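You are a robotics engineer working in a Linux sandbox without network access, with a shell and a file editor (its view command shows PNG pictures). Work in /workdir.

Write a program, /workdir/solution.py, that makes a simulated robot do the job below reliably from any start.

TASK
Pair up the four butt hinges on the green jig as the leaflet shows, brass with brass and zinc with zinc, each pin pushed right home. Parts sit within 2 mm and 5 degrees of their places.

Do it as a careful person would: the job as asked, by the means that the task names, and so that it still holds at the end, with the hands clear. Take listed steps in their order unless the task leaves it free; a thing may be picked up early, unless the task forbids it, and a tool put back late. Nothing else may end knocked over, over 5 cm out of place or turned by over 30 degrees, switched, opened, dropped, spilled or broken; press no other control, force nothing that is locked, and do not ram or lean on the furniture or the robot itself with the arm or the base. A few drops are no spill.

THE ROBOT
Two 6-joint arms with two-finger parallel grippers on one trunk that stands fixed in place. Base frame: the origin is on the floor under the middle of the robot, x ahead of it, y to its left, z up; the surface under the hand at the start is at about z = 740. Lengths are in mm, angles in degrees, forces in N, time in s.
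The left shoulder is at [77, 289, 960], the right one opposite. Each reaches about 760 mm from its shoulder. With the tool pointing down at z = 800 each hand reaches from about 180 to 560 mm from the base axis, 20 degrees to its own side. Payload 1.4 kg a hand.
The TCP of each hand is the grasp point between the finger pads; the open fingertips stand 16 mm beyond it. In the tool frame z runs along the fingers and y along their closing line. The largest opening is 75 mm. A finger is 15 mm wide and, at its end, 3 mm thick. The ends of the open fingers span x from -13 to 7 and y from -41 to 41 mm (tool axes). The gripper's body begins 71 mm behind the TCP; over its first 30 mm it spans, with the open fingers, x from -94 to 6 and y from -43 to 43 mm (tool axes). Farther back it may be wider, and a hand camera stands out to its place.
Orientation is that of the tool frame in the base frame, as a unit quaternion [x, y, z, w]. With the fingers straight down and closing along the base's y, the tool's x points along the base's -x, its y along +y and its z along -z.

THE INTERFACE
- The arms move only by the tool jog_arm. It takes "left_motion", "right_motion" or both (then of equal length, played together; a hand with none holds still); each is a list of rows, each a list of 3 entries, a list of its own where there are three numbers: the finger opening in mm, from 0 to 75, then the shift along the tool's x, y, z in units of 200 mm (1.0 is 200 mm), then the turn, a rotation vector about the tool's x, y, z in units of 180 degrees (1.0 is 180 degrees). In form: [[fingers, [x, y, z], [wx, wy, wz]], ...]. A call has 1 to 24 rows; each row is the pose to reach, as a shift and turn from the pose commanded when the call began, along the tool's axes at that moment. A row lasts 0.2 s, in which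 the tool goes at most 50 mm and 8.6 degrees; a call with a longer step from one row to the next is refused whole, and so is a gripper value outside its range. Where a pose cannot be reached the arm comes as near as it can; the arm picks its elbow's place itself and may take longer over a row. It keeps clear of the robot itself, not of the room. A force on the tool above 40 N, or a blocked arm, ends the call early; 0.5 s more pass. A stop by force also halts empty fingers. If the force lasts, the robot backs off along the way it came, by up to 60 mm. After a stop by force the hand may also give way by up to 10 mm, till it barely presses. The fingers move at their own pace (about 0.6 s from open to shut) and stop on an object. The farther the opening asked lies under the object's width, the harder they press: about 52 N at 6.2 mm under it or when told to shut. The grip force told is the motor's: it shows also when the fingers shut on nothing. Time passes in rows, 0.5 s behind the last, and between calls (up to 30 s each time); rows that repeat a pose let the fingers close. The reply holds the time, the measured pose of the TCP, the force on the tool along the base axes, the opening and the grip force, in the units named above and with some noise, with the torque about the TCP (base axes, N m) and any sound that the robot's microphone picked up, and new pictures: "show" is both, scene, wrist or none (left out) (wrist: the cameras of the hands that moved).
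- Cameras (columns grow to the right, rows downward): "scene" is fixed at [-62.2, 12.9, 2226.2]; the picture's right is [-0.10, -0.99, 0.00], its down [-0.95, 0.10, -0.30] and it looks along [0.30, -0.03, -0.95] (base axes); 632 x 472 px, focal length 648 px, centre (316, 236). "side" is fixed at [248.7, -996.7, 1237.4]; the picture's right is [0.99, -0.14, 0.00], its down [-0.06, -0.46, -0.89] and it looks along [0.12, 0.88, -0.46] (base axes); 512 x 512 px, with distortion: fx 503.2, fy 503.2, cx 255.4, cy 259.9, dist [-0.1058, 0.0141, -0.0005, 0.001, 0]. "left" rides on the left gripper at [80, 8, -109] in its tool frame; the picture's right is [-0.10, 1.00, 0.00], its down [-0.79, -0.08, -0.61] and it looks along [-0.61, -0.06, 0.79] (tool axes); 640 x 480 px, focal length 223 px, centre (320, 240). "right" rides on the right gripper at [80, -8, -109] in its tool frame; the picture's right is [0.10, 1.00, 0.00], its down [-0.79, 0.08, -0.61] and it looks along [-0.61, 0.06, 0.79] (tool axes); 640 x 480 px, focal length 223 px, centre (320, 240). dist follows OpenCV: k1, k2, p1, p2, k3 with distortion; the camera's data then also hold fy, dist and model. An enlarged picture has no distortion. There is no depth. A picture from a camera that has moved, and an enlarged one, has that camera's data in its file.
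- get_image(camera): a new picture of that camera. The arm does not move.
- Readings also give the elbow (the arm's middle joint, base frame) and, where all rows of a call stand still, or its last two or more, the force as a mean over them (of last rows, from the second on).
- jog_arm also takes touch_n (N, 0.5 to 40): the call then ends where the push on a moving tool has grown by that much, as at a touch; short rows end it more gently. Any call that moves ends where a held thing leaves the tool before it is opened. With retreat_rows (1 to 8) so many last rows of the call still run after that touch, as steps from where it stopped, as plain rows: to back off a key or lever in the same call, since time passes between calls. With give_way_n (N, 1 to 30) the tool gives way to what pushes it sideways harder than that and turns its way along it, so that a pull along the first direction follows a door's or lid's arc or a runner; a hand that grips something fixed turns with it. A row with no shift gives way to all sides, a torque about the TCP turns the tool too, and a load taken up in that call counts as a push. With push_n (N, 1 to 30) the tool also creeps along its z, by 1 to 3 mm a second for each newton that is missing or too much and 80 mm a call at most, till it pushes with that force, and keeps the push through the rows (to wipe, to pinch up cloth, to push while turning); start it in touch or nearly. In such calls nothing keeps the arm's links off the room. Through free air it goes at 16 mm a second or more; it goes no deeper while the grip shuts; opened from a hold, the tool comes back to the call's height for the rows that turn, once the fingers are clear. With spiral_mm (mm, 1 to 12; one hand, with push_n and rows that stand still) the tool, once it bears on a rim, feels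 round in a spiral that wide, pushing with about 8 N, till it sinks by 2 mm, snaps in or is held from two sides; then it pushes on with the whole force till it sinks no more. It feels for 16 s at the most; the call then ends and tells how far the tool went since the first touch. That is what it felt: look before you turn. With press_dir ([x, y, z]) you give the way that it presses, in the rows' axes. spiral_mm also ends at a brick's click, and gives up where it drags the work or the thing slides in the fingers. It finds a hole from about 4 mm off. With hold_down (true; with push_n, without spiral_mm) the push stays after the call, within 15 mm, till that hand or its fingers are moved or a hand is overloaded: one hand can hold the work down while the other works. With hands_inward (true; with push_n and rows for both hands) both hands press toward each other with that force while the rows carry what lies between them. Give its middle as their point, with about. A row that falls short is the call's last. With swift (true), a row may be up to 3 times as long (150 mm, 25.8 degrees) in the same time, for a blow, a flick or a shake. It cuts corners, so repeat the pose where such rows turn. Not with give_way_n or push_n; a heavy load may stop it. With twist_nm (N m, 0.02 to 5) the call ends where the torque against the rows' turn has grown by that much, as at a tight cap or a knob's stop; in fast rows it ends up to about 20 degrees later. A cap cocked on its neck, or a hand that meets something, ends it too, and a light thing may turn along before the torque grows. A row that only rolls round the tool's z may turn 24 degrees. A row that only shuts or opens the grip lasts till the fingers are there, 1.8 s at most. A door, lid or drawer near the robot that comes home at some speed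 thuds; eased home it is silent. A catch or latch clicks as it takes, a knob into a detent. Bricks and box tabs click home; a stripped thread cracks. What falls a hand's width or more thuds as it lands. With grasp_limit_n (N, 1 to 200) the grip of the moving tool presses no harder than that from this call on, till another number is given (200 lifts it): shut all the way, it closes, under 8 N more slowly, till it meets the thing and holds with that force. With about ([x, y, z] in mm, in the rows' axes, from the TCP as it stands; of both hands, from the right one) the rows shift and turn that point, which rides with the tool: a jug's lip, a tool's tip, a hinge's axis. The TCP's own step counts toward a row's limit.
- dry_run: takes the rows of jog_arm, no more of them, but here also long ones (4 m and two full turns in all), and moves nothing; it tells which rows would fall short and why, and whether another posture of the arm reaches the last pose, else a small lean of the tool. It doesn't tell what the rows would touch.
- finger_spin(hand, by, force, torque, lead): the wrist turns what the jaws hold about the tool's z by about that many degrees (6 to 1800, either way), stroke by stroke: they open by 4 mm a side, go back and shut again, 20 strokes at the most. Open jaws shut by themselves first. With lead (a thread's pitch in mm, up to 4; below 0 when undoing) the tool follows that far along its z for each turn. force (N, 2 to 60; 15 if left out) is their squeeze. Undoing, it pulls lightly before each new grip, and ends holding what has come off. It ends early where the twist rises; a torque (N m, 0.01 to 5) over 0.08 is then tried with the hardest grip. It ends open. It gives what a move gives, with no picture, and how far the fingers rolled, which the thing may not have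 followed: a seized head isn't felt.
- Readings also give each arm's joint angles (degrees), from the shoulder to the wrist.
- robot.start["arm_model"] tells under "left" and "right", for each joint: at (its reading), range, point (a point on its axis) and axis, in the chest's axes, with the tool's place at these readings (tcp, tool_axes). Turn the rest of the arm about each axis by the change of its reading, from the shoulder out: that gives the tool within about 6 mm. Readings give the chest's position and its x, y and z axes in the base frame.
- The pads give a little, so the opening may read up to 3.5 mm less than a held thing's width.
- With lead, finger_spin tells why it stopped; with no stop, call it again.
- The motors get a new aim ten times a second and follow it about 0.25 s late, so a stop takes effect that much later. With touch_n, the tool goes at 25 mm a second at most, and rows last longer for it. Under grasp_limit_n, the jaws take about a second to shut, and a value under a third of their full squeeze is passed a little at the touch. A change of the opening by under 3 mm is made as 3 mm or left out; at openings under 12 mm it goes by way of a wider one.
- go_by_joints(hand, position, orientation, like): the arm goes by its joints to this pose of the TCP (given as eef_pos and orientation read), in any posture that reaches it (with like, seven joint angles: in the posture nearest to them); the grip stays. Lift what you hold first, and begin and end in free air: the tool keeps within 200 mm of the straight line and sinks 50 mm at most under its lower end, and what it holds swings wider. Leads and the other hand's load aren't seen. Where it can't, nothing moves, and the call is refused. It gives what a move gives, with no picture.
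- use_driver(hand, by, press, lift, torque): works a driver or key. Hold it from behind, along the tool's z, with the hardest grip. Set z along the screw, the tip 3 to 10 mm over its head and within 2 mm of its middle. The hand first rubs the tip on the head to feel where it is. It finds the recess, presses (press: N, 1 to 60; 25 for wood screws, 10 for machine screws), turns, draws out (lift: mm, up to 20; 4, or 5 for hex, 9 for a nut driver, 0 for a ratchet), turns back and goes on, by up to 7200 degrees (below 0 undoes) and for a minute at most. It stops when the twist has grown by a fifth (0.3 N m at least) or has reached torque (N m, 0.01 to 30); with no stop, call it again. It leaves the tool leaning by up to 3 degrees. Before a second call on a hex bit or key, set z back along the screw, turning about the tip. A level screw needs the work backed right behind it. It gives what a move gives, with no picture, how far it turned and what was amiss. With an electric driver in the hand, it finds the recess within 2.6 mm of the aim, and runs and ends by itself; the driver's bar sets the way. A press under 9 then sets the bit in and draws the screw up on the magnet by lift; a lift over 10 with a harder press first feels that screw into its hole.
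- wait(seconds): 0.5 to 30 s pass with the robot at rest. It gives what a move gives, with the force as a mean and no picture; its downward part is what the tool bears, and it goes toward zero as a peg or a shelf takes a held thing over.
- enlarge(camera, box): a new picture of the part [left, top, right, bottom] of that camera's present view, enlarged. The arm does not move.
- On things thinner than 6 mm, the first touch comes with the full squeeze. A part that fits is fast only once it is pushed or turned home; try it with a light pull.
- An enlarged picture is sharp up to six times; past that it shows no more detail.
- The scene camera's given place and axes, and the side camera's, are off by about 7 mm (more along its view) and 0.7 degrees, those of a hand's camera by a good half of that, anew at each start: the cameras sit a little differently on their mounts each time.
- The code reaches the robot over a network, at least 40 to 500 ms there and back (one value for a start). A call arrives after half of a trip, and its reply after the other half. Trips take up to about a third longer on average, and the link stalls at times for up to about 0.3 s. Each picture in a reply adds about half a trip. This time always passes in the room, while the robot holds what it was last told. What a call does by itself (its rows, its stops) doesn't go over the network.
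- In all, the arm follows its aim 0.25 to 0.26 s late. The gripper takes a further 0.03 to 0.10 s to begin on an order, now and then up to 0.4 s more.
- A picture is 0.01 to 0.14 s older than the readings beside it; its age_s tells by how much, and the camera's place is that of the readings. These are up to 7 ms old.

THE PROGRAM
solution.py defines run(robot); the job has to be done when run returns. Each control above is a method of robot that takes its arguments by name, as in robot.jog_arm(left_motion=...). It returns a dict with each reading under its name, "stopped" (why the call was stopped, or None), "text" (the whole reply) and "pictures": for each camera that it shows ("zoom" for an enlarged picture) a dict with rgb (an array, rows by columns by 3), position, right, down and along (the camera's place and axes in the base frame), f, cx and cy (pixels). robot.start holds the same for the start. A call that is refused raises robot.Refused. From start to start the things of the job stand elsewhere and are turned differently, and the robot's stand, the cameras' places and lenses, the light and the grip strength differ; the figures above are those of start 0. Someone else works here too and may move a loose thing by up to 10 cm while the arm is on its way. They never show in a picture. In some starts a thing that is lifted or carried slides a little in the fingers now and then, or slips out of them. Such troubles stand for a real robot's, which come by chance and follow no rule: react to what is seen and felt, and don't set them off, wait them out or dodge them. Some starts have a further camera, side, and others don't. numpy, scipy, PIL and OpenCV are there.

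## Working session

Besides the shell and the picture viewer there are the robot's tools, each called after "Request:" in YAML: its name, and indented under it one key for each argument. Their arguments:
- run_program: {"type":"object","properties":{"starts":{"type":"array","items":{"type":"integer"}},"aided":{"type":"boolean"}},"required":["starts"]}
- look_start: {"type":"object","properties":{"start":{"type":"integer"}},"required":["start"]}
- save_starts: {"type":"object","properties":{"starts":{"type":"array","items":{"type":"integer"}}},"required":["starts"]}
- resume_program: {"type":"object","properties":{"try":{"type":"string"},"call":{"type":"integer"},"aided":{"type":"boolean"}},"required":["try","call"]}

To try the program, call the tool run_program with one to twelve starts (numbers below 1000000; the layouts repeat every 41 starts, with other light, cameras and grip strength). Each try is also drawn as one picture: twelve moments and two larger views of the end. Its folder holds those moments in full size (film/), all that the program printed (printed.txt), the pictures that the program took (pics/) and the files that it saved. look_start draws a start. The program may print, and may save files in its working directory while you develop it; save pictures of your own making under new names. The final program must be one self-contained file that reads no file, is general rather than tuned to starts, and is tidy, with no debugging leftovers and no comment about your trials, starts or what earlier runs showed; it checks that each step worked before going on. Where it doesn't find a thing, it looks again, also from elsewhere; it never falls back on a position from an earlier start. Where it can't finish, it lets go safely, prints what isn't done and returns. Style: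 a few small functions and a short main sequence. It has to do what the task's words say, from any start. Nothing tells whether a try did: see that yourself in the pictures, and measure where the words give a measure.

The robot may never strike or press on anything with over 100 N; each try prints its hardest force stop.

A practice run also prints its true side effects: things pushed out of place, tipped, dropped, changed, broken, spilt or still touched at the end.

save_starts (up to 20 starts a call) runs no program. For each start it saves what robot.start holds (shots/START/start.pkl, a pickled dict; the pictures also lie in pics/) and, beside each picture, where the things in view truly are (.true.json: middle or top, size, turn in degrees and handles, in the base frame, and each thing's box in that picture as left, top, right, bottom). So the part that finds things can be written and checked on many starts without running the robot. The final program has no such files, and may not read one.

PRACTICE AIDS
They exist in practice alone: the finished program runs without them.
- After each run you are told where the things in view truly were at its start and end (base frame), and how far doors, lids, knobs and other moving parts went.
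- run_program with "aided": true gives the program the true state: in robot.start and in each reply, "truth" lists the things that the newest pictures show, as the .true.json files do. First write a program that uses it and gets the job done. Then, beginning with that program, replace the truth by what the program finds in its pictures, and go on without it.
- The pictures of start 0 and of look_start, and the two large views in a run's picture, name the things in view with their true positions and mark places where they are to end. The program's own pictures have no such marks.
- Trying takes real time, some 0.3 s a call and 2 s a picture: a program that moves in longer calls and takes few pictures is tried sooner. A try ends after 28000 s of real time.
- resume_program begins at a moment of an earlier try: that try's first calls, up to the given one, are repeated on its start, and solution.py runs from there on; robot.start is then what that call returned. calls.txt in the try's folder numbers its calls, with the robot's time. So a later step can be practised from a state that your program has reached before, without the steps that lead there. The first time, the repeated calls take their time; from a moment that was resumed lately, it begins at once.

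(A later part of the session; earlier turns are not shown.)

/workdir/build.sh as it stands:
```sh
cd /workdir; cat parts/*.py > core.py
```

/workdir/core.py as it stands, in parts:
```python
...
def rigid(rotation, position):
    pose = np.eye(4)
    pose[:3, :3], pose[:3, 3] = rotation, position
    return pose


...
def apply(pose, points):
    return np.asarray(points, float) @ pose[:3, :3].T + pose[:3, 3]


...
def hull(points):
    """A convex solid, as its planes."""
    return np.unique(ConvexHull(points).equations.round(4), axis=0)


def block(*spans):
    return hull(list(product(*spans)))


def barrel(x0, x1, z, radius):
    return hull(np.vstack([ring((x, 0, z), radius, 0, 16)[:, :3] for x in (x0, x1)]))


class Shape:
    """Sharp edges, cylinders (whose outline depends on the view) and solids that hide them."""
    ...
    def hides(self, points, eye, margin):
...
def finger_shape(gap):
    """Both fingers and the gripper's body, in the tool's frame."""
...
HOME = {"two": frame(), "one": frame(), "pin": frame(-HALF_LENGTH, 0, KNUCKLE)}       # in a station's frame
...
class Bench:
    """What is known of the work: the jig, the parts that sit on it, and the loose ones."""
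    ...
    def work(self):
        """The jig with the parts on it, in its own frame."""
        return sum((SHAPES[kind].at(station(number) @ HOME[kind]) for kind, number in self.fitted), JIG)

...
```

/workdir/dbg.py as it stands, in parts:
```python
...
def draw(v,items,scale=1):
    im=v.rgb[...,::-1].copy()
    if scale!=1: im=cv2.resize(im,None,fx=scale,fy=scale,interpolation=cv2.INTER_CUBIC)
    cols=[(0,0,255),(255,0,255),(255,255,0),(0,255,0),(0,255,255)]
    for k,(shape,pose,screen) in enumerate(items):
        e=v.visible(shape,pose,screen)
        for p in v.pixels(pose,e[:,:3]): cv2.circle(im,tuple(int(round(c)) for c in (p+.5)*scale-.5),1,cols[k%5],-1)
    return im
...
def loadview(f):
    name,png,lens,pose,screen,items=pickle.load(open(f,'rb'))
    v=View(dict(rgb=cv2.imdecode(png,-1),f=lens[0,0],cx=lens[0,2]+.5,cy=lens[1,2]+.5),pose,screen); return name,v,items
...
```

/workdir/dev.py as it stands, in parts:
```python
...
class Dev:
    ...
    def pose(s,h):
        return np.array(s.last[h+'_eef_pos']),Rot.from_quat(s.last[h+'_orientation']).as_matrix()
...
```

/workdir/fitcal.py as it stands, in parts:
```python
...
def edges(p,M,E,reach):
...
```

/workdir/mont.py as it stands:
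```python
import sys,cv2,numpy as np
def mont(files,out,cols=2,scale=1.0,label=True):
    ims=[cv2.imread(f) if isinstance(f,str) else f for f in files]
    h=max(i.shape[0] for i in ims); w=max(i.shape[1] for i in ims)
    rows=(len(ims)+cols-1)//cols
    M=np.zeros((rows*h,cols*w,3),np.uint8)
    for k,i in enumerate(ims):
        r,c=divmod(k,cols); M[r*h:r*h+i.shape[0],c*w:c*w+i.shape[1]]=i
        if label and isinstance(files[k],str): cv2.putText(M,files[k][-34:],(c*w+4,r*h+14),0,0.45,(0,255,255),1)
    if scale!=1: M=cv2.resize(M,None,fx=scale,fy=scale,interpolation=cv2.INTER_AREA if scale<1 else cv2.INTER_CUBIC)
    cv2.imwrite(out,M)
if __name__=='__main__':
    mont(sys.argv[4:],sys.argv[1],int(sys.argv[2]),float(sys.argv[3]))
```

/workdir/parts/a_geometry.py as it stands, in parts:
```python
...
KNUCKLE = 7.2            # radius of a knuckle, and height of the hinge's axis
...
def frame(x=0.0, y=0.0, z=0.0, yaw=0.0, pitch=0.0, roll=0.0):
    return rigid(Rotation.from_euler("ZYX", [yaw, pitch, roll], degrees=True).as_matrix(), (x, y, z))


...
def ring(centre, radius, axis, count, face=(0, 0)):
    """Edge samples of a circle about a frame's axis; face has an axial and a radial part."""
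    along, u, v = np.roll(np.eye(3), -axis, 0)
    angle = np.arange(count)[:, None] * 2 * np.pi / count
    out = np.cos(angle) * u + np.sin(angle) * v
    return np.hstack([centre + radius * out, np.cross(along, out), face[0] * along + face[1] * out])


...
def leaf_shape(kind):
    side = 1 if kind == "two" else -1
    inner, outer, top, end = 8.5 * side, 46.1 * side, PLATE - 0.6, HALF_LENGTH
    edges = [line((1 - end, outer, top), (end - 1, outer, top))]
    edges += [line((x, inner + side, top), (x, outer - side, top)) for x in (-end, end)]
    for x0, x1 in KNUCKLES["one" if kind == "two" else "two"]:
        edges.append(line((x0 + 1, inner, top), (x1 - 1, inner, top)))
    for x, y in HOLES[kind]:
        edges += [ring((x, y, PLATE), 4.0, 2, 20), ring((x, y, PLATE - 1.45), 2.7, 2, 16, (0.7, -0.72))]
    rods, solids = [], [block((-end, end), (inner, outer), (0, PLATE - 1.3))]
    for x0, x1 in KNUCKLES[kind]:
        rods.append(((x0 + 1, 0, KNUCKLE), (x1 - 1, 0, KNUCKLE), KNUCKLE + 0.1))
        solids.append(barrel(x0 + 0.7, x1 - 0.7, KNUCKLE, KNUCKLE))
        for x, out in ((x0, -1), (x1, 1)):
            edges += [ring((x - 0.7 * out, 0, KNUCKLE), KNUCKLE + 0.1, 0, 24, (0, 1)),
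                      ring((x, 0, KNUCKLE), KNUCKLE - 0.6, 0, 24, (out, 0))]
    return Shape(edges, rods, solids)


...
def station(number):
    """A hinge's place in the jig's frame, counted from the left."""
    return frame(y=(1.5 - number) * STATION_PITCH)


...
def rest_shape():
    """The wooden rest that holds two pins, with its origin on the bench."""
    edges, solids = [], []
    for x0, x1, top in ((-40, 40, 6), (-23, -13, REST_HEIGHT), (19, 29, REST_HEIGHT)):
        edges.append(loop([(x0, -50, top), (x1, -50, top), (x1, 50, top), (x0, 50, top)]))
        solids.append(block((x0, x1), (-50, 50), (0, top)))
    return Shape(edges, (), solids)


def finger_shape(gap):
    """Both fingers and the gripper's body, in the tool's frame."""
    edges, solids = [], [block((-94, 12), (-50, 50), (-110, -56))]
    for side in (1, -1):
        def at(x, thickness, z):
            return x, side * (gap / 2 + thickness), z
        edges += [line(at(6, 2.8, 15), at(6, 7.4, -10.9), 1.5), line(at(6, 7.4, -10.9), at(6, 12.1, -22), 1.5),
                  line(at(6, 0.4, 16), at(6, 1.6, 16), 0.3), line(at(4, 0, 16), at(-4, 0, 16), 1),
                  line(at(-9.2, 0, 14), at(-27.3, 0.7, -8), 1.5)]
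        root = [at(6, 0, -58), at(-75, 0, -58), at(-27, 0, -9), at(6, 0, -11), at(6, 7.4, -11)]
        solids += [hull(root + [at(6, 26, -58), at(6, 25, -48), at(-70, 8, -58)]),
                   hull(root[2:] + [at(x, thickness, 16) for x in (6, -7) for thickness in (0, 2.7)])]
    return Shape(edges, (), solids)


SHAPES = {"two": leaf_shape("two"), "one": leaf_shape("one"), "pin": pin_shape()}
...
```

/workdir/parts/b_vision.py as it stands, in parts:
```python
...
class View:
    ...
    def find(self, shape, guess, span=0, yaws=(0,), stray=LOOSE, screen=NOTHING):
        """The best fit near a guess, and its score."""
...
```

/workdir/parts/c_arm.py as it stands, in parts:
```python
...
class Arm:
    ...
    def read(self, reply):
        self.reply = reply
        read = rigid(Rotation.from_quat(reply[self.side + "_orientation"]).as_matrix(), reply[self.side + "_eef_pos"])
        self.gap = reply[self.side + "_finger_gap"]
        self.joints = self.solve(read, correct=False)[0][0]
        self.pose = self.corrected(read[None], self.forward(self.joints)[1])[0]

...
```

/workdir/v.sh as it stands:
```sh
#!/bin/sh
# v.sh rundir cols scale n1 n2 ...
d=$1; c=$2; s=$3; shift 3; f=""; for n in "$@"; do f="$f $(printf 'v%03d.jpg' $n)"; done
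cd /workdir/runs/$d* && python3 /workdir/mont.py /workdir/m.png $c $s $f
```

```bash
cd /workdir && grep -v -e ' held ' -e ' down ' runs/016_start0/out.txt | cut -c1-170
```

```text
   0 c0 =====  pin 0
   0 c1 survey #1 [rest (507.9 274.5 740.0|y-2.7 p-0.0 r0.0) 0.65]
   0 c2 rest #2 (508.1 274.7 740.0|y-2.9 p-0.4 r0.2) 0.64
   0 c2 parts  [(473.7 301.4 765.9|y-2.9 p-0.4 r0.2) 0.70 brass] [(471.2 251.2 765.7|y-2.8 p-0.4 r0.2) 0.76 brass]
   0 c2 plan  [0.00 (-12.6 0.0 11.5|y180.0 p15.0 r180.0) None]
 690 c5 locate #3 (470.9 250.8 764.7|y-3.0 p-0.6 r0.2) 0.77
 694 c7 locate #4 (471.1 251.0 764.9|y-2.8 p-0.2 r0.2) 0.81
 697 c9 gripped  12.70 (1.8 2.2 1.3|y-0.4 p0.3 r-0.3)
 707 c15 home #7 (-92.5 5.8 2.2|y0.8 p-0.1 r0.5) 0.66 (441.9 -54.2 766.4|y-0.5 p-0.4 r-0.5)
 712 c17 home #9 (-77.6 -1.5 -1.8|y-0.8 p-0.2 r-0.2) 0.65 (439.6 -51.8 767.3|y0.2 p-0.4 r-0.1)
 715 c19 home #11 (-76.0 -0.1 -0.9|y0.1 p-0.4 r0.0) 0.63 (438.9 -51.9 767.4|y0.2 p-0.2 r-0.1)
 719 c21 home #13 (-61.5 -0.5 -1.1|y0.1 p-1.4 r-0.2) 0.61 (438.1 -51.4 767.6|y0.2 p0.1 r-0.1)
 723 c23 home #14 (-39.5 -0.5 -0.2|y0.3 p0.0 r-0.1) 0.60 (437.2 -51.5 768.2|y0.0 p0.1 r-0.1)
 726 c25 home #15 (-21.4 0.3 0.0|y0.2 p0.4 r-0.3) 0.60 (437.1 -51.0 768.1|y0.0 p0.0 r-0.1)
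 732 c26 push  (2.0 0.3 1.7|y0.4 p-0.7 r0.4) [-9.20 0.00 -1.00]
 734 c27 push  (0.4 -0.3 1.5|y0.1 p-0.2 r0.3) [1.30 -0.50 0.70]
 737 c30 home #16 (0.7 2.0 -0.9|y0.2 p0.1 r0.0) 0.64 (435.7 -53.1 769.2|y-0.2 p-0.1 r-0.2)
 737 c30 inspect #17 (-0.4 -0.2 0.0|y0.0 p-0.0 r-0.0) 0.59
 744 c32 =====  pin 1
 744 c33 survey #18 [rest (507.9 274.8 740.0|y-2.8 p-0.0 r0.0) 0.55]
 744 c34 rest #19 (508.1 274.9 740.0|y-2.9 p-0.3 r0.1) 0.50
 744 c34 parts  [(473.7 301.5 765.9|y-2.8 p-0.3 r0.1) 0.70 brass] [(472.3 250.6 765.8|y-2.6 p-0.3 r0.1) 0.26 brass]
 744 c34 plan  [0.00 (-12.6 0.0 11.5|y180.0 p15.0 r180.0) None]
 755 c37 locate #20 (474.1 300.7 763.7|y-3.0 p-0.3 r0.1) 0.76
 758 c39 locate #21 (473.1 301.1 764.0|y-2.9 p0.0 r0.1) 0.78
 762 c41 gripped  12.70 (1.2 -0.6 1.9|y-0.0 p0.4 r-0.2)
 772 c47 home #24 (-85.6 3.0 2.0|y-1.1 p2.9 r0.1) 0.78 (435.5 -51.2 771.3|y0.8 p-2.8 r0.1)
 775 c49 home #26 (-80.5 0.5 0.1|y-0.2 p-0.3 r0.2) 0.61 (436.8 -51.2 770.8|y0.6 p-2.5 r-0.0)
 780 c51 home #28 (-61.7 -0.6 -2.9|y0.7 p-3.0 r0.2) 0.57 (437.0 -51.4 768.8|y0.4 p0.0 r-0.2)
 784 c53 home #29 (-41.6 -0.3 -0.7|y0.4 p-0.4 r0.1) 0.58 (437.4 -51.4 768.6|y0.3 p0.2 r-0.2)
 788 c55 home #30 (-19.5 -0.3 -0.4|y0.4 p0.1 r0.4) 0.59 (437.2 -51.4 769.0|y0.1 p-0.1 r-0.2)
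 793 c56 push  (2.1 1.4 0.9|y0.8 p-0.9 r0.6) [-10.80 1.30 -0.20]
 795 c57 push  (0.3 0.8 0.6|y0.4 p-0.3 r0.5) [-0.60 0.70 1.70]
 798 c60 home #31 (1.8 1.2 -0.5|y0.3 p-0.1 r0.1) 0.63 (435.1 -52.8 769.5|y-0.2 p-0.0 r-0.3)
 798 c60 inspect #32 (-0.4 -0.2 0.0|y0.0 p-0.0 r-0.0) 0.52
 810 c63 =====  pin 2
 810 c64 survey #33 [rest (567.3 -371.9 740.0|y7.7 p-0.0 r-0.0) 0.63]
 810 c65 rest #34 (567.4 -372.1 740.0|y7.8 p-0.4 r-0.1) 0.65
 810 c65 parts  [(528.8 -352.1 765.7|y7.9 p-0.4 r-0.1) 0.71 zinc] [(535.5 -401.7 765.8|y7.9 p-0.4 r-0.1) 0.67 zinc]
 810 c65 plan  [0.00 (-12.6 0.0 11.5|y180.0 p15.0 r180.0) None]
 820 c68 locate #35 (529.7 -349.5 764.4|y8.0 p-0.3 r-0.1) 0.80
 824 c70 locate #36 (529.6 -350.2 764.1|y7.9 p-0.0 r-0.1) 0.85
 827 c72 gripped  12.70 (1.2 1.9 -0.3|y-0.2 p0.1 r-0.2)
 838 c78 home #39 (-88.3 -0.3 -0.1|y0.7 p1.9 r-0.8) 0.70 (437.0 -52.8 768.3|y-0.6 p-1.6 r0.3)
 841 c80 home #41 (-78.5 -1.0 -2.8|y-0.4 p-1.6 r-0.1) 0.58 (436.5 -53.0 767.1|y-0.4 p0.0 r0.3)
 847 c82 home #43 (-79.3 0.5 2.0|y0.4 p1.2 r-0.1) 0.61 (436.9 -52.8 767.9|y-0.5 p-1.1 r0.3)
 852 c84 home #45 (-62.4 0.8 -0.8|y-0.2 p-1.0 r0.1) 0.60 (436.9 -52.8 767.5|y-0.3 p0.1 r0.3)
 856 c86 home #46 (-41.7 -0.1 0.1|y-0.2 p-0.1 r-0.0) 0.60 (436.7 -52.7 767.6|y-0.3 p0.2 r0.4)
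 860 c88 home #47 (-20.2 -0.1 0.2|y0.2 p0.3 r0.0) 0.64 (436.8 -52.4 767.4|y-0.3 p0.1 r0.4)
 864 c89 push  (0.9 -1.4 2.6|y-0.1 p-0.4 r-0.7) [-9.00 -0.20 -0.80]
 867 c90 push  (-0.5 -0.8 2.1|y0.2 p-0.2 r-0.6) [-1.20 0.60 2.30]
 870 c93 home #48 (0.8 -1.5 -1.0|y-0.3 p0.2 r-0.0) 0.66 (435.8 -50.7 768.6|y-0.0 p-0.1 r0.4)
 870 c93 inspect #49 (-0.5 -0.4 -0.0|y0.0 p0.0 r0.0) 0.66
 877 c95 =====  pin 3
 877 c96 survey #50 [rest (567.1 -371.4 740.0|y7.0 p-0.0 r0.0) 0.51]
 877 c97 rest #51 (567.1 -371.7 740.0|y7.0 p-0.2 r0.1) 0.50
 877 c97 parts  [(531.9 -349.4 766.0|y6.8 p-0.2 r0.1) 0.26 brass] [(535.3 -401.3 765.9|y7.7 p-0.2 r0.1) 0.68 zinc]
 877 c97 plan  [0.00 (-12.6 0.0 11.5|y180.0 p15.0 r180.0) None]
 888 c100 locate #52 (537.1 -398.7 764.7|y7.8 p-0.2 r0.1) 0.84
 891 c102 locate #53 (536.4 -399.1 764.5|y7.7 p0.1 r0.1) 0.86
 895 c104 gripped  12.70 (2.3 0.8 2.5|y0.3 p0.5 r-0.1)
 906 c110 home #56 (-89.9 -1.7 2.0|y0.4 p1.9 r0.1) 0.71 (438.1 -51.2 767.2|y-0.2 p-1.6 r0.2)
 910 c112 home #58 (-79.8 0.1 -1.9|y-0.4 p-1.2 r-0.3) 0.59 (437.8 -50.2 766.4|y0.3 p-0.6 r0.4)
 915 c114 home #60 (-81.8 -3.2 -1.1|y0.5 p0.4 r-1.0) 0.65 (440.7 -48.1 765.3|y0.6 p-0.1 r0.7)
 920 c117 home #62 (-79.9 2.4 -0.1|y1.0 p1.4 r0.6) 0.66 (437.1 -52.2 767.9|y-0.4 p-1.6 r0.0)
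 923 c119 home #64 (-82.7 -0.4 0.9|y-0.6 p-1.1 r-0.2) 0.61 (439.4 -49.7 765.5|y0.4 p-0.5 r0.3)
 929 c121 home #66 (-75.3 -0.2 -2.4|y0.9 p1.4 r0.5) 0.65 (437.2 -52.5 767.6|y-0.6 p-1.6 r-0.1)
 935 c123 home #68 (-83.7 -1.5 1.9|y-1.0 p-1.4 r-0.8) 0.60 (439.8 -48.6 765.0|y0.5 p-0.2 r0.5)
 941 c125 home #70 (-81.8 -0.7 0.3|y-0.2 p0.4 r-0.1) 0.60 (440.3 -48.5 764.9|y0.6 p-0.2 r0.4)
 947 c127 home #72 (-84.5 -2.9 -2.2|y0.2 p-1.4 r-1.1) 0.70 (442.3 -47.1 765.2|y1.0 p0.0 r1.0)
 952 c130 home #74 (-78.6 3.1 -0.7|y0.3 p0.6 r0.7) 0.69 (437.3 -50.6 768.0|y0.4 p-1.3 r0.6)
 955 c132 home #76 (-80.6 -2.3 -0.6|y-0.1 p-1.1 r0.1) 0.66 (439.6 -48.5 766.1|y0.5 p-0.3 r0.6)
 958 c134 home #78 (-83.6 -1.3 0.8|y-0.4 p0.5 r-0.8) 0.73 (440.5 -47.1 765.4|y1.0 p0.1 r1.1)
 962 c136 home #80 (-75.1 8.9 1.0|y1.5 p0.1 r1.1) 0.72 (436.5 -51.1 768.8|y0.8 p-1.5 r0.8)
 965 c138 home #82 (-80.1 -4.7 -1.1|y-0.1 p-2.3 r-0.1) 0.63 (440.2 -49.1 765.4|y0.3 p-0.0 r0.5)
 971 c140 home #84 (-79.3 -2.3 0.6|y-0.6 p-0.9 r-0.5) 0.64 (439.4 -48.9 766.0|y0.4 p-0.1 r0.7)
 977 c142 home #86 (-78.9 8.1 2.0|y0.5 p0.2 r0.7) 0.81 (437.8 -49.8 768.1|y1.0 p-1.5 r1.0)
 980 c144 home #88 (-80.2 3.6 1.0|y2.6 p-1.7 r1.7) 0.78 (441.0 -48.5 766.7|y0.7 p-1.5 r0.8)
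 985 c147 home #90 (-76.9 -6.2 -7.6|y-1.0 p-2.4 r0.2) 0.70 (437.6 -50.1 766.9|y-0.4 p0.2 r-0.1)
 988 c149 home #92 (-77.8 -1.8 0.3|y-0.0 p-0.5 r-0.3) 0.83 (437.1 -49.4 766.6|y-0.3 p0.2 r0.0)
 991 c151 home #94 (-78.0 1.1 0.5|y0.1 p0.4 r0.1) 0.92 (437.9 -50.0 767.0|y-0.6 p0.0 r-0.1)
 994 c153 home #96 (-76.8 -2.3 -0.2|y0.3 p2.7 r-0.7) 0.83 (438.6 -49.7 768.0|y-0.5 p0.1 r0.1)
station 4, zinc pin: it does not find the bore
1012 c162 =====  pin 3
1012 c163 survey #97 [rest (567.1 -370.6 740.0|y6.8 p-0.0 r-0.0) 0.49]
1012 c164 rest #98 (567.2 -371.0 740.0|y6.7 p-0.2 r-0.1) 0.39
1012 c164 parts 
station 4, zinc pin: it is not in sight
1020 c166 =====  pin 3
1020 c167 survey #99 [rest (567.1 -370.6 740.0|y6.8 p-0.0 r-0.0) 0.48]
1020 c168 rest #100 (567.2 -371.0 740.0|y6.8 p-0.2 r-0.1) 0.38
1020 c168 parts 
station 4, zinc pin: it is not in sight
1027 c170 =====  pin 3
1027 c171 survey #101 [rest (567.1 -370.7 740.0|y6.7 p-0.0 r-0.0) 0.49]
1027 c172 rest #102 (567.2 -371.1 740.0|y6.7 p-0.2 r-0.1) 0.39
1027 c172 parts 
station 4, zinc pin: it is not in sight
1034 c175 end #103
real 461.01237893104553
```

```bash
cd /workdir && sh v.sh 016 3 0.8 58 60 66 80 92 98; grep -n ' held ' runs/016_start0/out.txt | sed -n 14,40p | cut -c1-90
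```

```text
63: 852 c84 held #44 (0.1 0.0 -0.1|y0.1 p-0.1 r0.0) 0.79
80: 897 c106 held #54 (1.8 -0.1 2.7|y-0.7 p-0.1 r0.0) 0.90
81: 906 c110 held #55 (0.5 0.1 -0.4|y0.2 p-0.3 r0.0) 0.78
83: 910 c112 held #57 (0.3 0.0 -0.2|y-0.0 p0.1 r0.0) 0.86
85: 915 c114 held #59 (-0.2 0.1 0.4|y0.4 p-2.2 r0.0) 0.79
87: 920 c117 held #61 (0.3 0.0 -0.2|y-0.0 p-0.1 r0.0) 0.87
89: 923 c119 held #63 (-0.4 -0.0 0.3|y0.0 p0.0 r-0.0) 0.85
91: 929 c121 held #65 (0.2 0.0 -0.2|y0.1 p0.1 r-0.0) 0.85
93: 935 c123 held #67 (-0.1 0.0 0.1|y-0.0 p-0.0 r0.0) 0.83
95: 941 c125 held #69 (-0.2 -0.0 0.1|y-0.0 p0.0 r-0.0) 0.84
97: 947 c127 held #71 (0.0 0.1 0.3|y0.4 p-4.8 r-0.0) 0.75
99: 952 c130 held #73 (-0.0 -0.0 0.1|y-0.1 p-0.4 r0.0) 0.84
101: 955 c132 held #75 (0.1 0.0 -0.1|y0.1 p-0.1 r-0.0) 0.75
103: 958 c134 held #77 (-0.3 -0.1 0.2|y-0.1 p0.4 r0.0) 0.82
105: 962 c136 held #79 (0.2 0.0 -0.1|y0.3 p-1.5 r-0.0) 0.81
107: 965 c138 held #81 (0.4 0.0 -0.2|y-0.1 p-1.1 r0.0) 0.76
109: 971 c140 held #83 (-0.5 -0.0 0.5|y-0.0 p-0.6 r0.0) 0.88
111: 977 c142 held #85 (0.2 0.0 -0.1|y0.1 p-1.2 r-0.0) 0.86
113: 980 c144 held #87 (0.2 0.1 0.3|y1.2 p-5.1 r-0.0) 0.86
115: 985 c147 held #89 (-0.1 -0.1 0.1|y-0.8 p-0.5 r0.0) 0.83
117: 988 c149 held #91 (-0.1 -0.0 0.1|y0.0 p-0.1 r0.0) 0.87
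119: 991 c151 held #93 (-0.2 -0.0 0.3|y-0.1 p0.1 r-0.0) 0.86
121: 994 c153 held #95 (0.4 0.0 -0.6|y0.0 p0.0 r-0.0) 0.83
```

View /workdir/m.png

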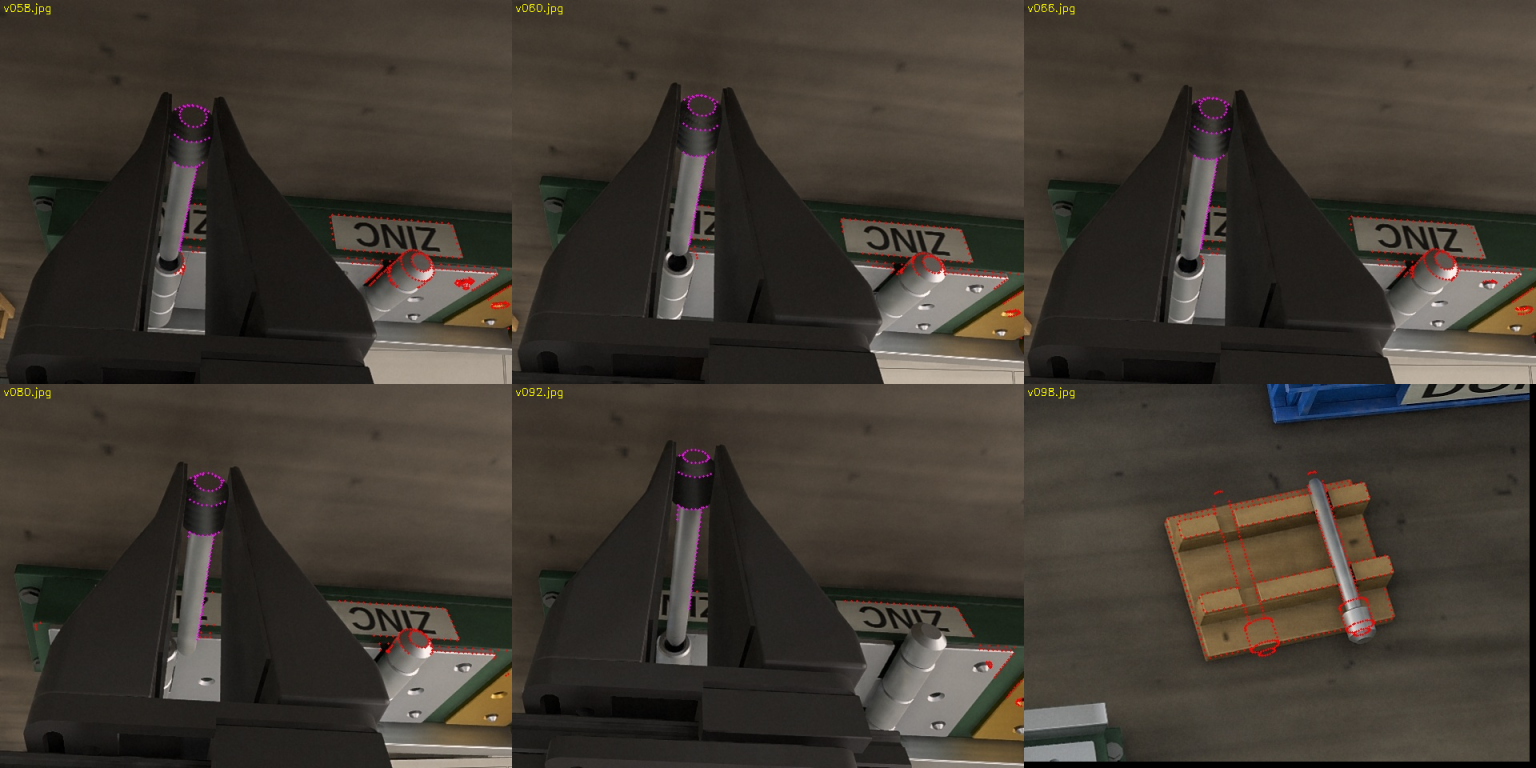

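```bash
cd /workdir && cat > z.py <<'E'
from dbg import *
from mont import mont
def mask(v,screen):
    h,w=v.rgb.shape[:2]
    yy,xx=np.mgrid[0:h:2,0:w:2]
    d=np.c_[xx.ravel(),yy.ravel(),np.ones(xx.size)]@inv(v.lens).T*400
    m=screen.hides(apply(v.pose,d),v.pose[:3,3],0.0).reshape(xx.shape)
    return cv2.resize(m.astype(np.uint8),(w,h),interpolation=0)
if __name__=='__main__':
    ims=[]
    for f in ('016_start0/v060','016_start0/v009','016_start0/v017','016_start0/v049'):
        name,v,items=loadview('runs/%s.pkl'%f)
        im=(255*(v.rgb[...,::-1]/255.)**.6).astype(np.uint8).copy()
        c,_=cv2.findContours(mask(v,v.screen),cv2.RETR_LIST,cv2.CHAIN_APPROX_NONE)
        cv2.drawContours(im,c,-1,(0,255,0),1); ims.append(im)
    mont(ims,'m.png',2,1.2)
E
python3 z.py
```

```text
(no output)
```

View /workdir/m.png

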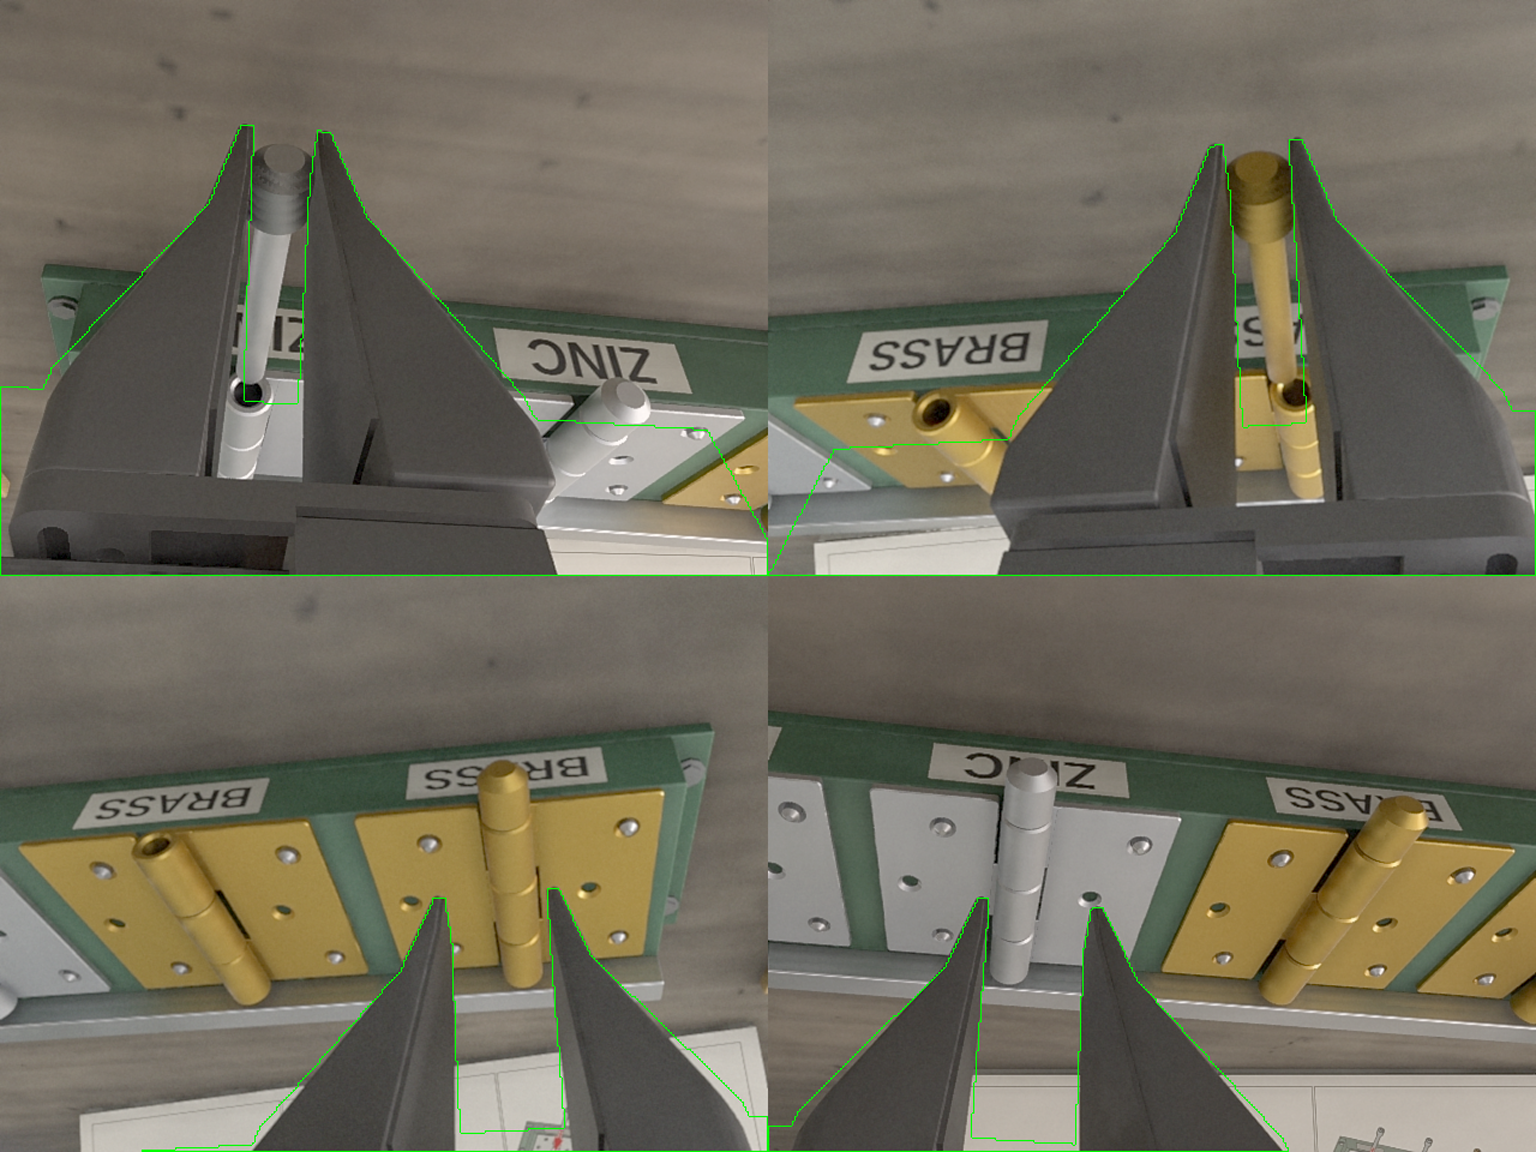

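```bash
cd /workdir && cat > z2.py <<'E'
from z import *
def fs(gap):
    solids = [block((-94, 6), (-36, 36), (-110, -68))]
    for side in (1, -1):
        def at(x, thickness, z):
            return x, side * (gap / 2 + thickness), z
        pad = [at(-27, 0.7, -9), at(6, 1, -11), at(6, 7.4, -11)]
        solids += [hull(pad + [at(6, 3.5, -68), at(-75, 3, -68), at(-75, 3, -60), at(6, 25, -68), at(6, 25, -52), at(-70, 8, -68)]),
                   hull(pad + [at(x, thickness, 16) for x in (6, -7) for thickness in (0, 2.7)])]
    return Shape((), (), solids)
def handpose(v):
    # recover hand pose and gap from the stored screen
    best=None
    for gap in (12.7,13.3,24,28):
        s=finger_shape(gap); A=s.edges[:,:3]; B=v.screen.edges[:,:3]
        R,_=Rotation.align_vectors(B-B.mean(0),A-A.mean(0)); T=rigid(R.as_matrix(),B.mean(0)-R.apply(A.mean(0)))
        e=np.abs(apply(T,A)-B).max()
        if best is None or e<best[0]: best=(e,gap,T)
    return best[1:]
if __name__=='__main__':
    ims=[]
    for f in ('016_start0/v060','016_start0/v009','016_start0/v092','016_start0/v049'):
        name,v,items=loadview('runs/%s.pkl'%f)
        gap,T=handpose(v); print(gap,P(inv(T)@v.pose))
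        im=(255*(v.rgb[...,::-1]/255.)**.6).astype(np.uint8).copy()
        c,_=cv2.findContours(mask(v,fs(gap).at(T)),cv2.RETR_LIST,cv2.CHAIN_APPROX_NONE)
        cv2.drawContours(im,c,-1,(0,255,0),1); ims.append(im)
    mont(ims,'m.png',2,1.0)
E
python3 z2.py
```

```text
12.7 (82.8 -10.2 -110.8|y84.5 p-0.0 r-37.6)
12.7 (83.4 7.2 -110.8|y95.4 p-0.4 r-37.8)
12.7 (82.8 -10.2 -110.8|y84.5 p-0.0 r-37.6)
24 (82.8 -10.2 -110.8|y84.5 p-0.0 r-37.6)
```

View /workdir/m.png

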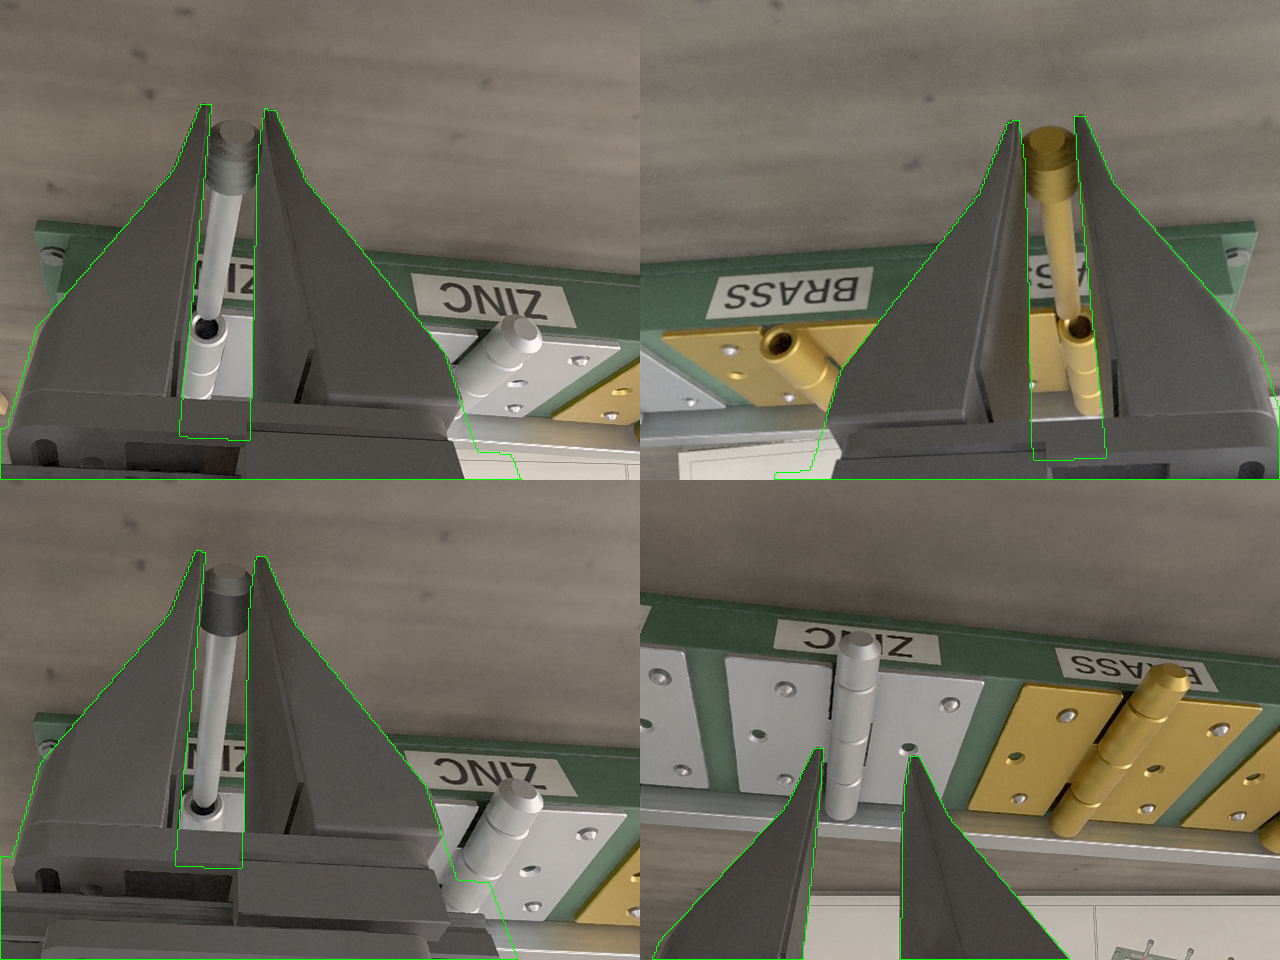

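```bash
cd /workdir && python3 - <<'E'
s=open('parts/a_geometry.py').read()
s=s.replace("edges, solids = [], [block((-94, 12), (-50, 50), (-110, -56))]","edges, solids = [], [block((-94, 6), (-30, 30), (-110, -61))]")
old=s[s.index("        root = [at(6, 0, -58)"):s.index("    return Shape(edges, (), solids)\n\n\nSHAPES")]
new='''        neck = [at(-27, 0.7, -9), at(6, 1, -11), at(6, 7.4, -11)]
        solids += [hull(neck + [at(6, 3.5, -68), at(-75, 3, -68), at(-75, 3, -60), at(6, 25, -68), at(6, 25, -52)]),
                   hull(neck + [at(x, thickness, 16) for x in (6, -7) for thickness in (0, 2.7)])]
'''
s=s.replace(old,new)
s=s.replace('''                      ring((x, 0, KNUCKLE), KNUCKLE - 0.6, 0, 24, (out, 0))]''','''                      ring((x, 0, KNUCKLE), KNUCKLE - 0.6, 0, 24, (out, 0)),
                      ring((x - 0.9 * out, 0, KNUCKLE), 4.3, 0, 24, (out, -0.5))]''')
open('parts/a_geometry.py','w').write(s)
E
sh build.sh; cat > z3.py <<'E'
from z2 import *
import glob
ims=[]
for n in map(int,sys.argv[2:]):
    name,v,items=loadview('runs/%s/v%03d.pkl'%(sys.argv[1],n))
    gap,T=handpose(v); v.screen=finger_shape(gap).at(T)
    number=0 if n<18 else 1 if n<33 else 2 if n<50 else 3
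    b=Bench.__new__(Bench); b.fitted=set(product(('two','one'),range(4)))|{('pin',k) for k in range(number)}
    pin=items[1][1]; screen=SHAPES['pin'].at(pin)
    jig,sc=v.find(b.work(),items[0][1],10,screen=screen)
    H=station(number)@HOME['pin']
    print(n,'old',P(items[0][1]@H),'new',P(jig@H),'%.2f'%sc,'tip',(inv(jig@H)@pin@frame(75))[:3,3])
    ims.append(draw(v,[(b.work(),jig,screen)]))
mont(ims[:4],'m.png',2,1.0)
E
python3 z3.py 016_start0 58 60 24 80 62 64 66 68 70 72 74 76 78 82 84 86 88 90 92 7 9 11 26 28 39 41 43
```

```text
58 old (400.7 -210.1 772.1|y0.3 p-0.6 r0.4) new (398.7 -210.5 772.9|y-0.2 p-0.0 r0.2) 0.61 tip [-2.9 -0.  -1.3]
60 old (404.3 -208.1 770.6|y0.6 p-0.1 r0.7) new (399.2 -210.9 773.5|y-0.0 p0.0 r0.2) 0.63 tip [-1.8  0.2 -4.6]
24 old (396.5 1.5 776.8|y0.8 p-2.8 r0.1) new (399.4 1.4 775.4|y0.2 p0.0 r-0.2) 0.54 tip [-13.5   1.6  -1. ]
80 old (400.7 -211.3 772.6|y0.8 p-1.5 r0.8) new (398.8 -211.5 774.2|y-0.2 p-0.0 r0.1) 0.62 tip [ 1.5 11.1 -0.5]
62 old (397.9 -211.6 774.1|y-0.4 p-1.6 r0.0) new (398.7 -211.5 773.8|y-0.1 p0.1 r0.1) 0.61 tip [-5.7  3.6 -1.8]
64 old (402.4 -209.6 771.5|y0.4 p-0.5 r0.3) new (398.7 -211.5 773.6|y-0.1 p-0.1 r0.0) 0.62 tip [-4.   0.6  0.2]
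66 old (397.3 -211.7 774.1|y-0.6 p-1.6 r-0.1) new (398.7 -211.4 773.5|y-0.1 p0.1 r0.1) 0.63 tip [-1.6  0.8 -3.7]
68 old (403.2 -208.6 770.8|y0.5 p-0.2 r0.5) new (398.6 -211.0 773.4|y0.0 p-0.0 r0.1) 0.62 tip [-4.  -0.5  1. ]
70 old (403.8 -208.5 770.7|y0.6 p-0.2 r0.4) new (398.9 -211.2 773.7|y0.0 p0.0 r0.0) 0.61 tip [-1.9  1.7 -3.2]
72 old (407.2 -207.4 769.7|y1.0 p0.0 r1.0) new (399.2 -211.4 774.7|y-0.2 p-0.2 r0.0) 0.62 tip [-1.6  1.2 -5.4]
74 old (400.3 -210.5 772.7|y0.4 p-1.3 r0.6) new (398.4 -211.4 774.4|y-0.0 p-0.0 r0.1) 0.61 tip [-1.6  4.3 -3.3]
76 old (402.9 -208.5 771.5|y0.5 p-0.3 r0.6) new (398.6 -210.9 774.3|y0.0 p-0.0 r0.2) 0.62 tip [-1.4 -0.  -2. ]
78 old (405.3 -207.5 769.7|y1.0 p0.1 r1.1) new (398.4 -211.1 774.4|y-0.0 p0.1 r0.2) 0.63 tip [-1.6  1.6 -4.5]
82 old (403.0 -208.9 771.1|y0.3 p-0.0 r0.5) new (398.4 -211.7 774.4|y-0.2 p0.0 r0.0) 0.62 tip [-0.5 -2.1 -1.3]
84 old (402.6 -208.8 771.2|y0.4 p-0.1 r0.7) new (398.3 -211.3 774.5|y-0.1 p-0.1 r0.1) 0.62 tip [ 0.1 -0.7 -1.5]
86 old (402.5 -210.2 771.6|y1.0 p-1.5 r1.0) new (398.8 -211.6 774.6|y-0.1 p-0.0 r0.1) 0.59 tip [-0.5 10.1 -1.3]
88 old (404.9 -208.7 770.6|y0.7 p-1.5 r0.8) new (399.4 -212.2 775.5|y-0.3 p-0.2 r-0.1) 0.60 tip [ 0.  10.3 -1.7]
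90 old (398.7 -209.4 774.6|y-0.4 p0.2 r-0.1) new (397.7 -211.3 775.1|y-0.1 p0.1 r0.1) 0.60 tip [-1.1 -5.6 -5. ]
92 old (398.2 -208.8 774.0|y-0.3 p0.2 r0.0) new (396.7 -211.3 775.4|y-0.0 p0.2 r0.1) 0.63 tip [-1.3  0.7 -0.4]
7 old (405.2 105.8 772.1|y-0.5 p-0.4 r-0.5) new (399.4 108.6 774.8|y-0.1 p0.2 r-0.3) 0.59 tip [-11.7   4.1  -0.6]
9 old (401.0 107.6 774.0|y0.2 p-0.4 r-0.1) new (400.8 107.9 774.2|y0.2 p-0.2 r-0.0) 0.58 tip [-2.4 -2.8 -1.9]
11 old (400.4 107.6 774.2|y0.2 p-0.2 r-0.1) new (399.0 108.2 774.9|y0.4 p0.0 r-0.0) 0.58 tip [ 0.4 -0.5 -1. ]
26 old (397.9 1.6 776.4|y0.6 p-2.5 r-0.0) new (399.3 1.8 775.8|y0.2 p0.1 r-0.2) 0.54 tip [-6.9  0.   0.8]
28 old (398.6 1.5 775.9|y0.4 p0.0 r-0.2) new (399.2 1.5 775.5|y0.3 p-0.0 r-0.3) 0.55 tip [12.6  0.4  1.5]
39 old (398.2 -105.6 774.2|y-0.6 p-1.6 r0.3) new (398.2 -105.8 774.3|y-0.3 p0.1 r0.4) 0.61 tip [-13.2   0.8  -3.1]
41 old (398.1 -106.0 774.1|y-0.4 p0.0 r0.3) new (397.9 -106.0 774.1|y-0.5 p0.2 r0.3) 0.61 tip [-3.3 -1.5 -0.8]
43 old (398.3 -105.7 774.0|y-0.5 p-1.1 r0.3) new (398.3 -105.8 774.1|y-0.3 p0.2 r0.4) 0.62 tip [-4.4  1.2  0.2]
```

View /workdir/m.png

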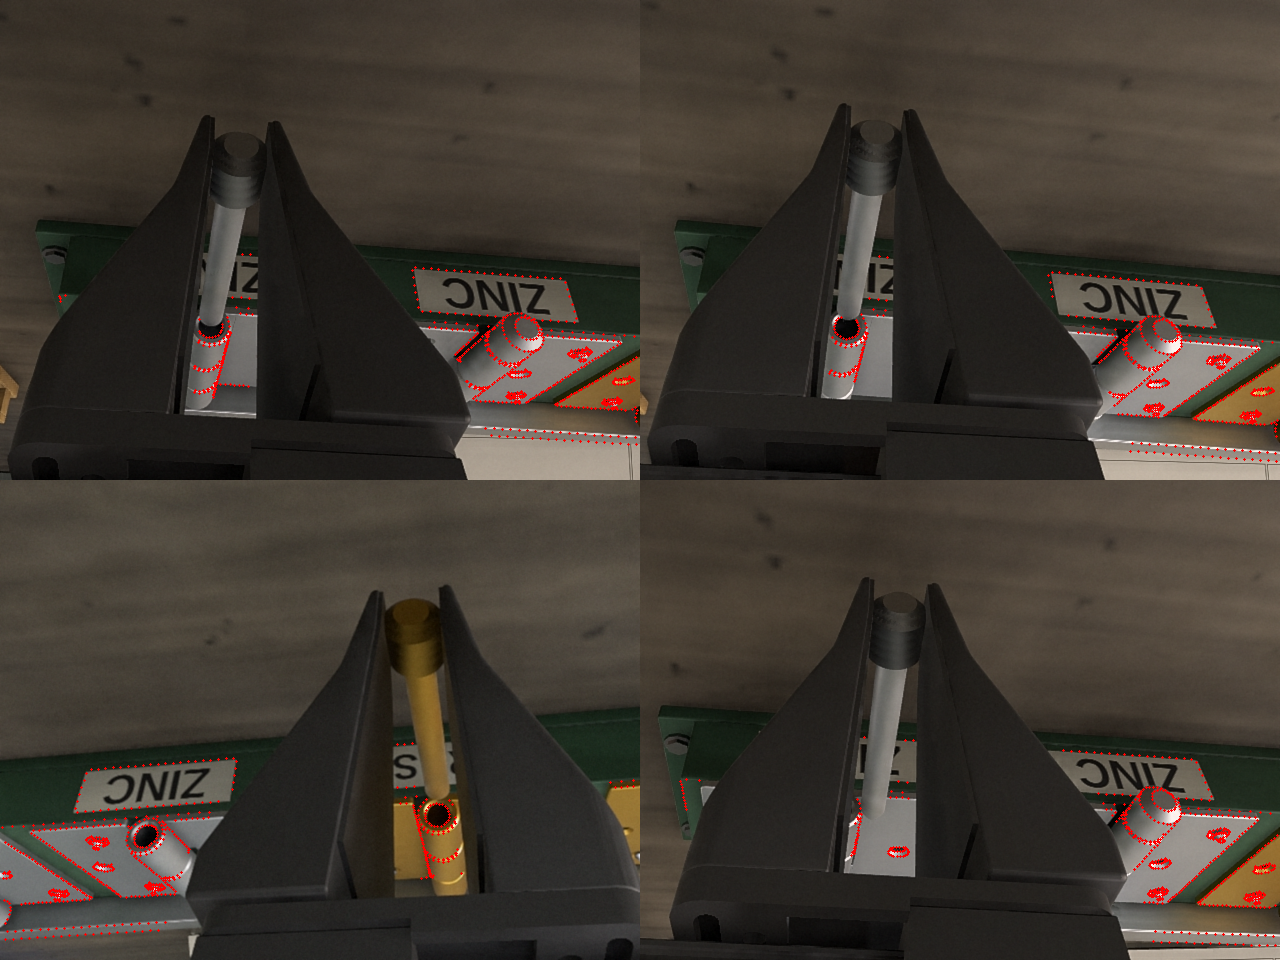

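```bash
cd /workdir && cat > z4.py <<'E'
from z2 import *
def pin(he=15.6,hc=12.5,re=4.,rh=7.,rs=4.,se=70,tx=74.6,tr=2.3,sh=0):
    edges = [ring((-he, 0, 0), re, 0, 20), ring((-hc, 0, 0), rh, 0, 32), ring((sh, 0, 0), rh, 0, 32), ring((tx, 0, 0), tr, 0, 16, (1, 1))]
    rods = [((-hc, 0, 0), (0, 0, 0), rh), ((1, 0, 0), (se, 0, 0), rs)]
    return Shape(edges, rods, [barrel(-he, 0, 0, re), barrel(-hc, 0, 0, rh), barrel(0, se, 0, rs)])
D=[]
for n in (13,28,45,14,29,46,15,30,47,16,31,48):
    name,v,items=loadview('runs/016_start0/v%03d.pkl'%n)
    gap,T=handpose(v); v.screen=finger_shape(gap).at(T)
    number=0 if n<18 else 1 if n<33 else 2
    b=Bench.__new__(Bench); b.fitted=set(product(('two','one'),range(4)))|{('pin',k) for k in range(number)}
    jig,sc=v.find(b.work(),items[0][1],10,screen=SHAPES['pin'].at(items[1][1]))
    D.append((n,v,jig@station(number)@HOME['pin'],b.work().at(jig),items[1][1]))
def ev(**k):
    S=pin(**k); out=[]
    for n,v,H,W,g in D:
        g=H@frame((inv(H)@g)[0,3]); p,sc=v.fit(S,g,(10,10,10,.1,1,1),W); out.append(np.r_[(inv(H)@p)[:3,3],sc])
    out=np.array(out); print(k,'z',out[:,2],'x home',out[9:,0],'score %.3f'%out[:,3].mean())
ev()
ev(he=16,hc=13)
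ev(he=16,hc=12.5)
ev(he=16,hc=13,re=4.2)
ev(he=16,hc=13,re=3.8)
ev(he=16,hc=13,rh=7.1)
ev(he=16,hc=13,rs=4.1)
ev(he=16,hc=13,rs=3.9)
E
python3 z4.py
```

```text
{} z [-1.  -2.  -0.  -0.5 -0.9  0.2 -0.3 -0.3  0.4 -0.9 -0.  -0.4] x home [ 0.3 -0.3 -0.2] score 0.686
{'he': 16, 'hc': 13} z [-1.7 -2.7 -0.6 -1.9 -2.  -0.5 -1.5  0.4 -0.6 -0.7  0.2  1.1] x home [ 0.6  0.  -0.8] score 0.650
{'he': 16, 'hc': 12.5} z [-1.3 -2.3 -0.1 -0.9 -1.3 -0.3 -0.4 -1.2 -0.  -0.5 -1.3 -1.3] x home [0.2 0.9 0.7] score 0.666
{'he': 16, 'hc': 13, 're': 4.2} z [-2.4 -3.4 -1.  -2.4 -2.5 -1.3 -2.4 -1.8 -1.3 -1.1 -0.3 -0.2] x home [1.  0.5 0.1] score 0.633
{'he': 16, 'hc': 13, 're': 3.8} z [-1.2 -2.  -0.1 -1.7 -1.8  0.3 -0.4  1.4 -0.5  0.6  0.4  1.5] x home [-0.4 -0.3 -1.2] score 0.620
{'he': 16, 'hc': 13, 'rh': 7.1} z [-2.3 -2.8 -1.  -2.5 -2.7 -0.9 -2.   0.1 -1.3 -2.  -1.2 -1.4] x home [1.5 1.  1. ] score 0.640
{'he': 16, 'hc': 13, 'rs': 4.1} z [-2.3 -3.3 -1.4 -2.1 -2.2 -0.9 -1.8 -0.3 -0.9 -0.7  0.2  1.1] x home [ 0.6  0.  -0.8] score 0.671
{'he': 16, 'hc': 13, 'rs': 3.9} z [-1.2 -2.   0.2 -1.5 -1.9 -0.1 -1.9  0.9 -0.5 -0.7  0.2  1.1] x home [ 0.6  0.  -0.8] score 0.623
```

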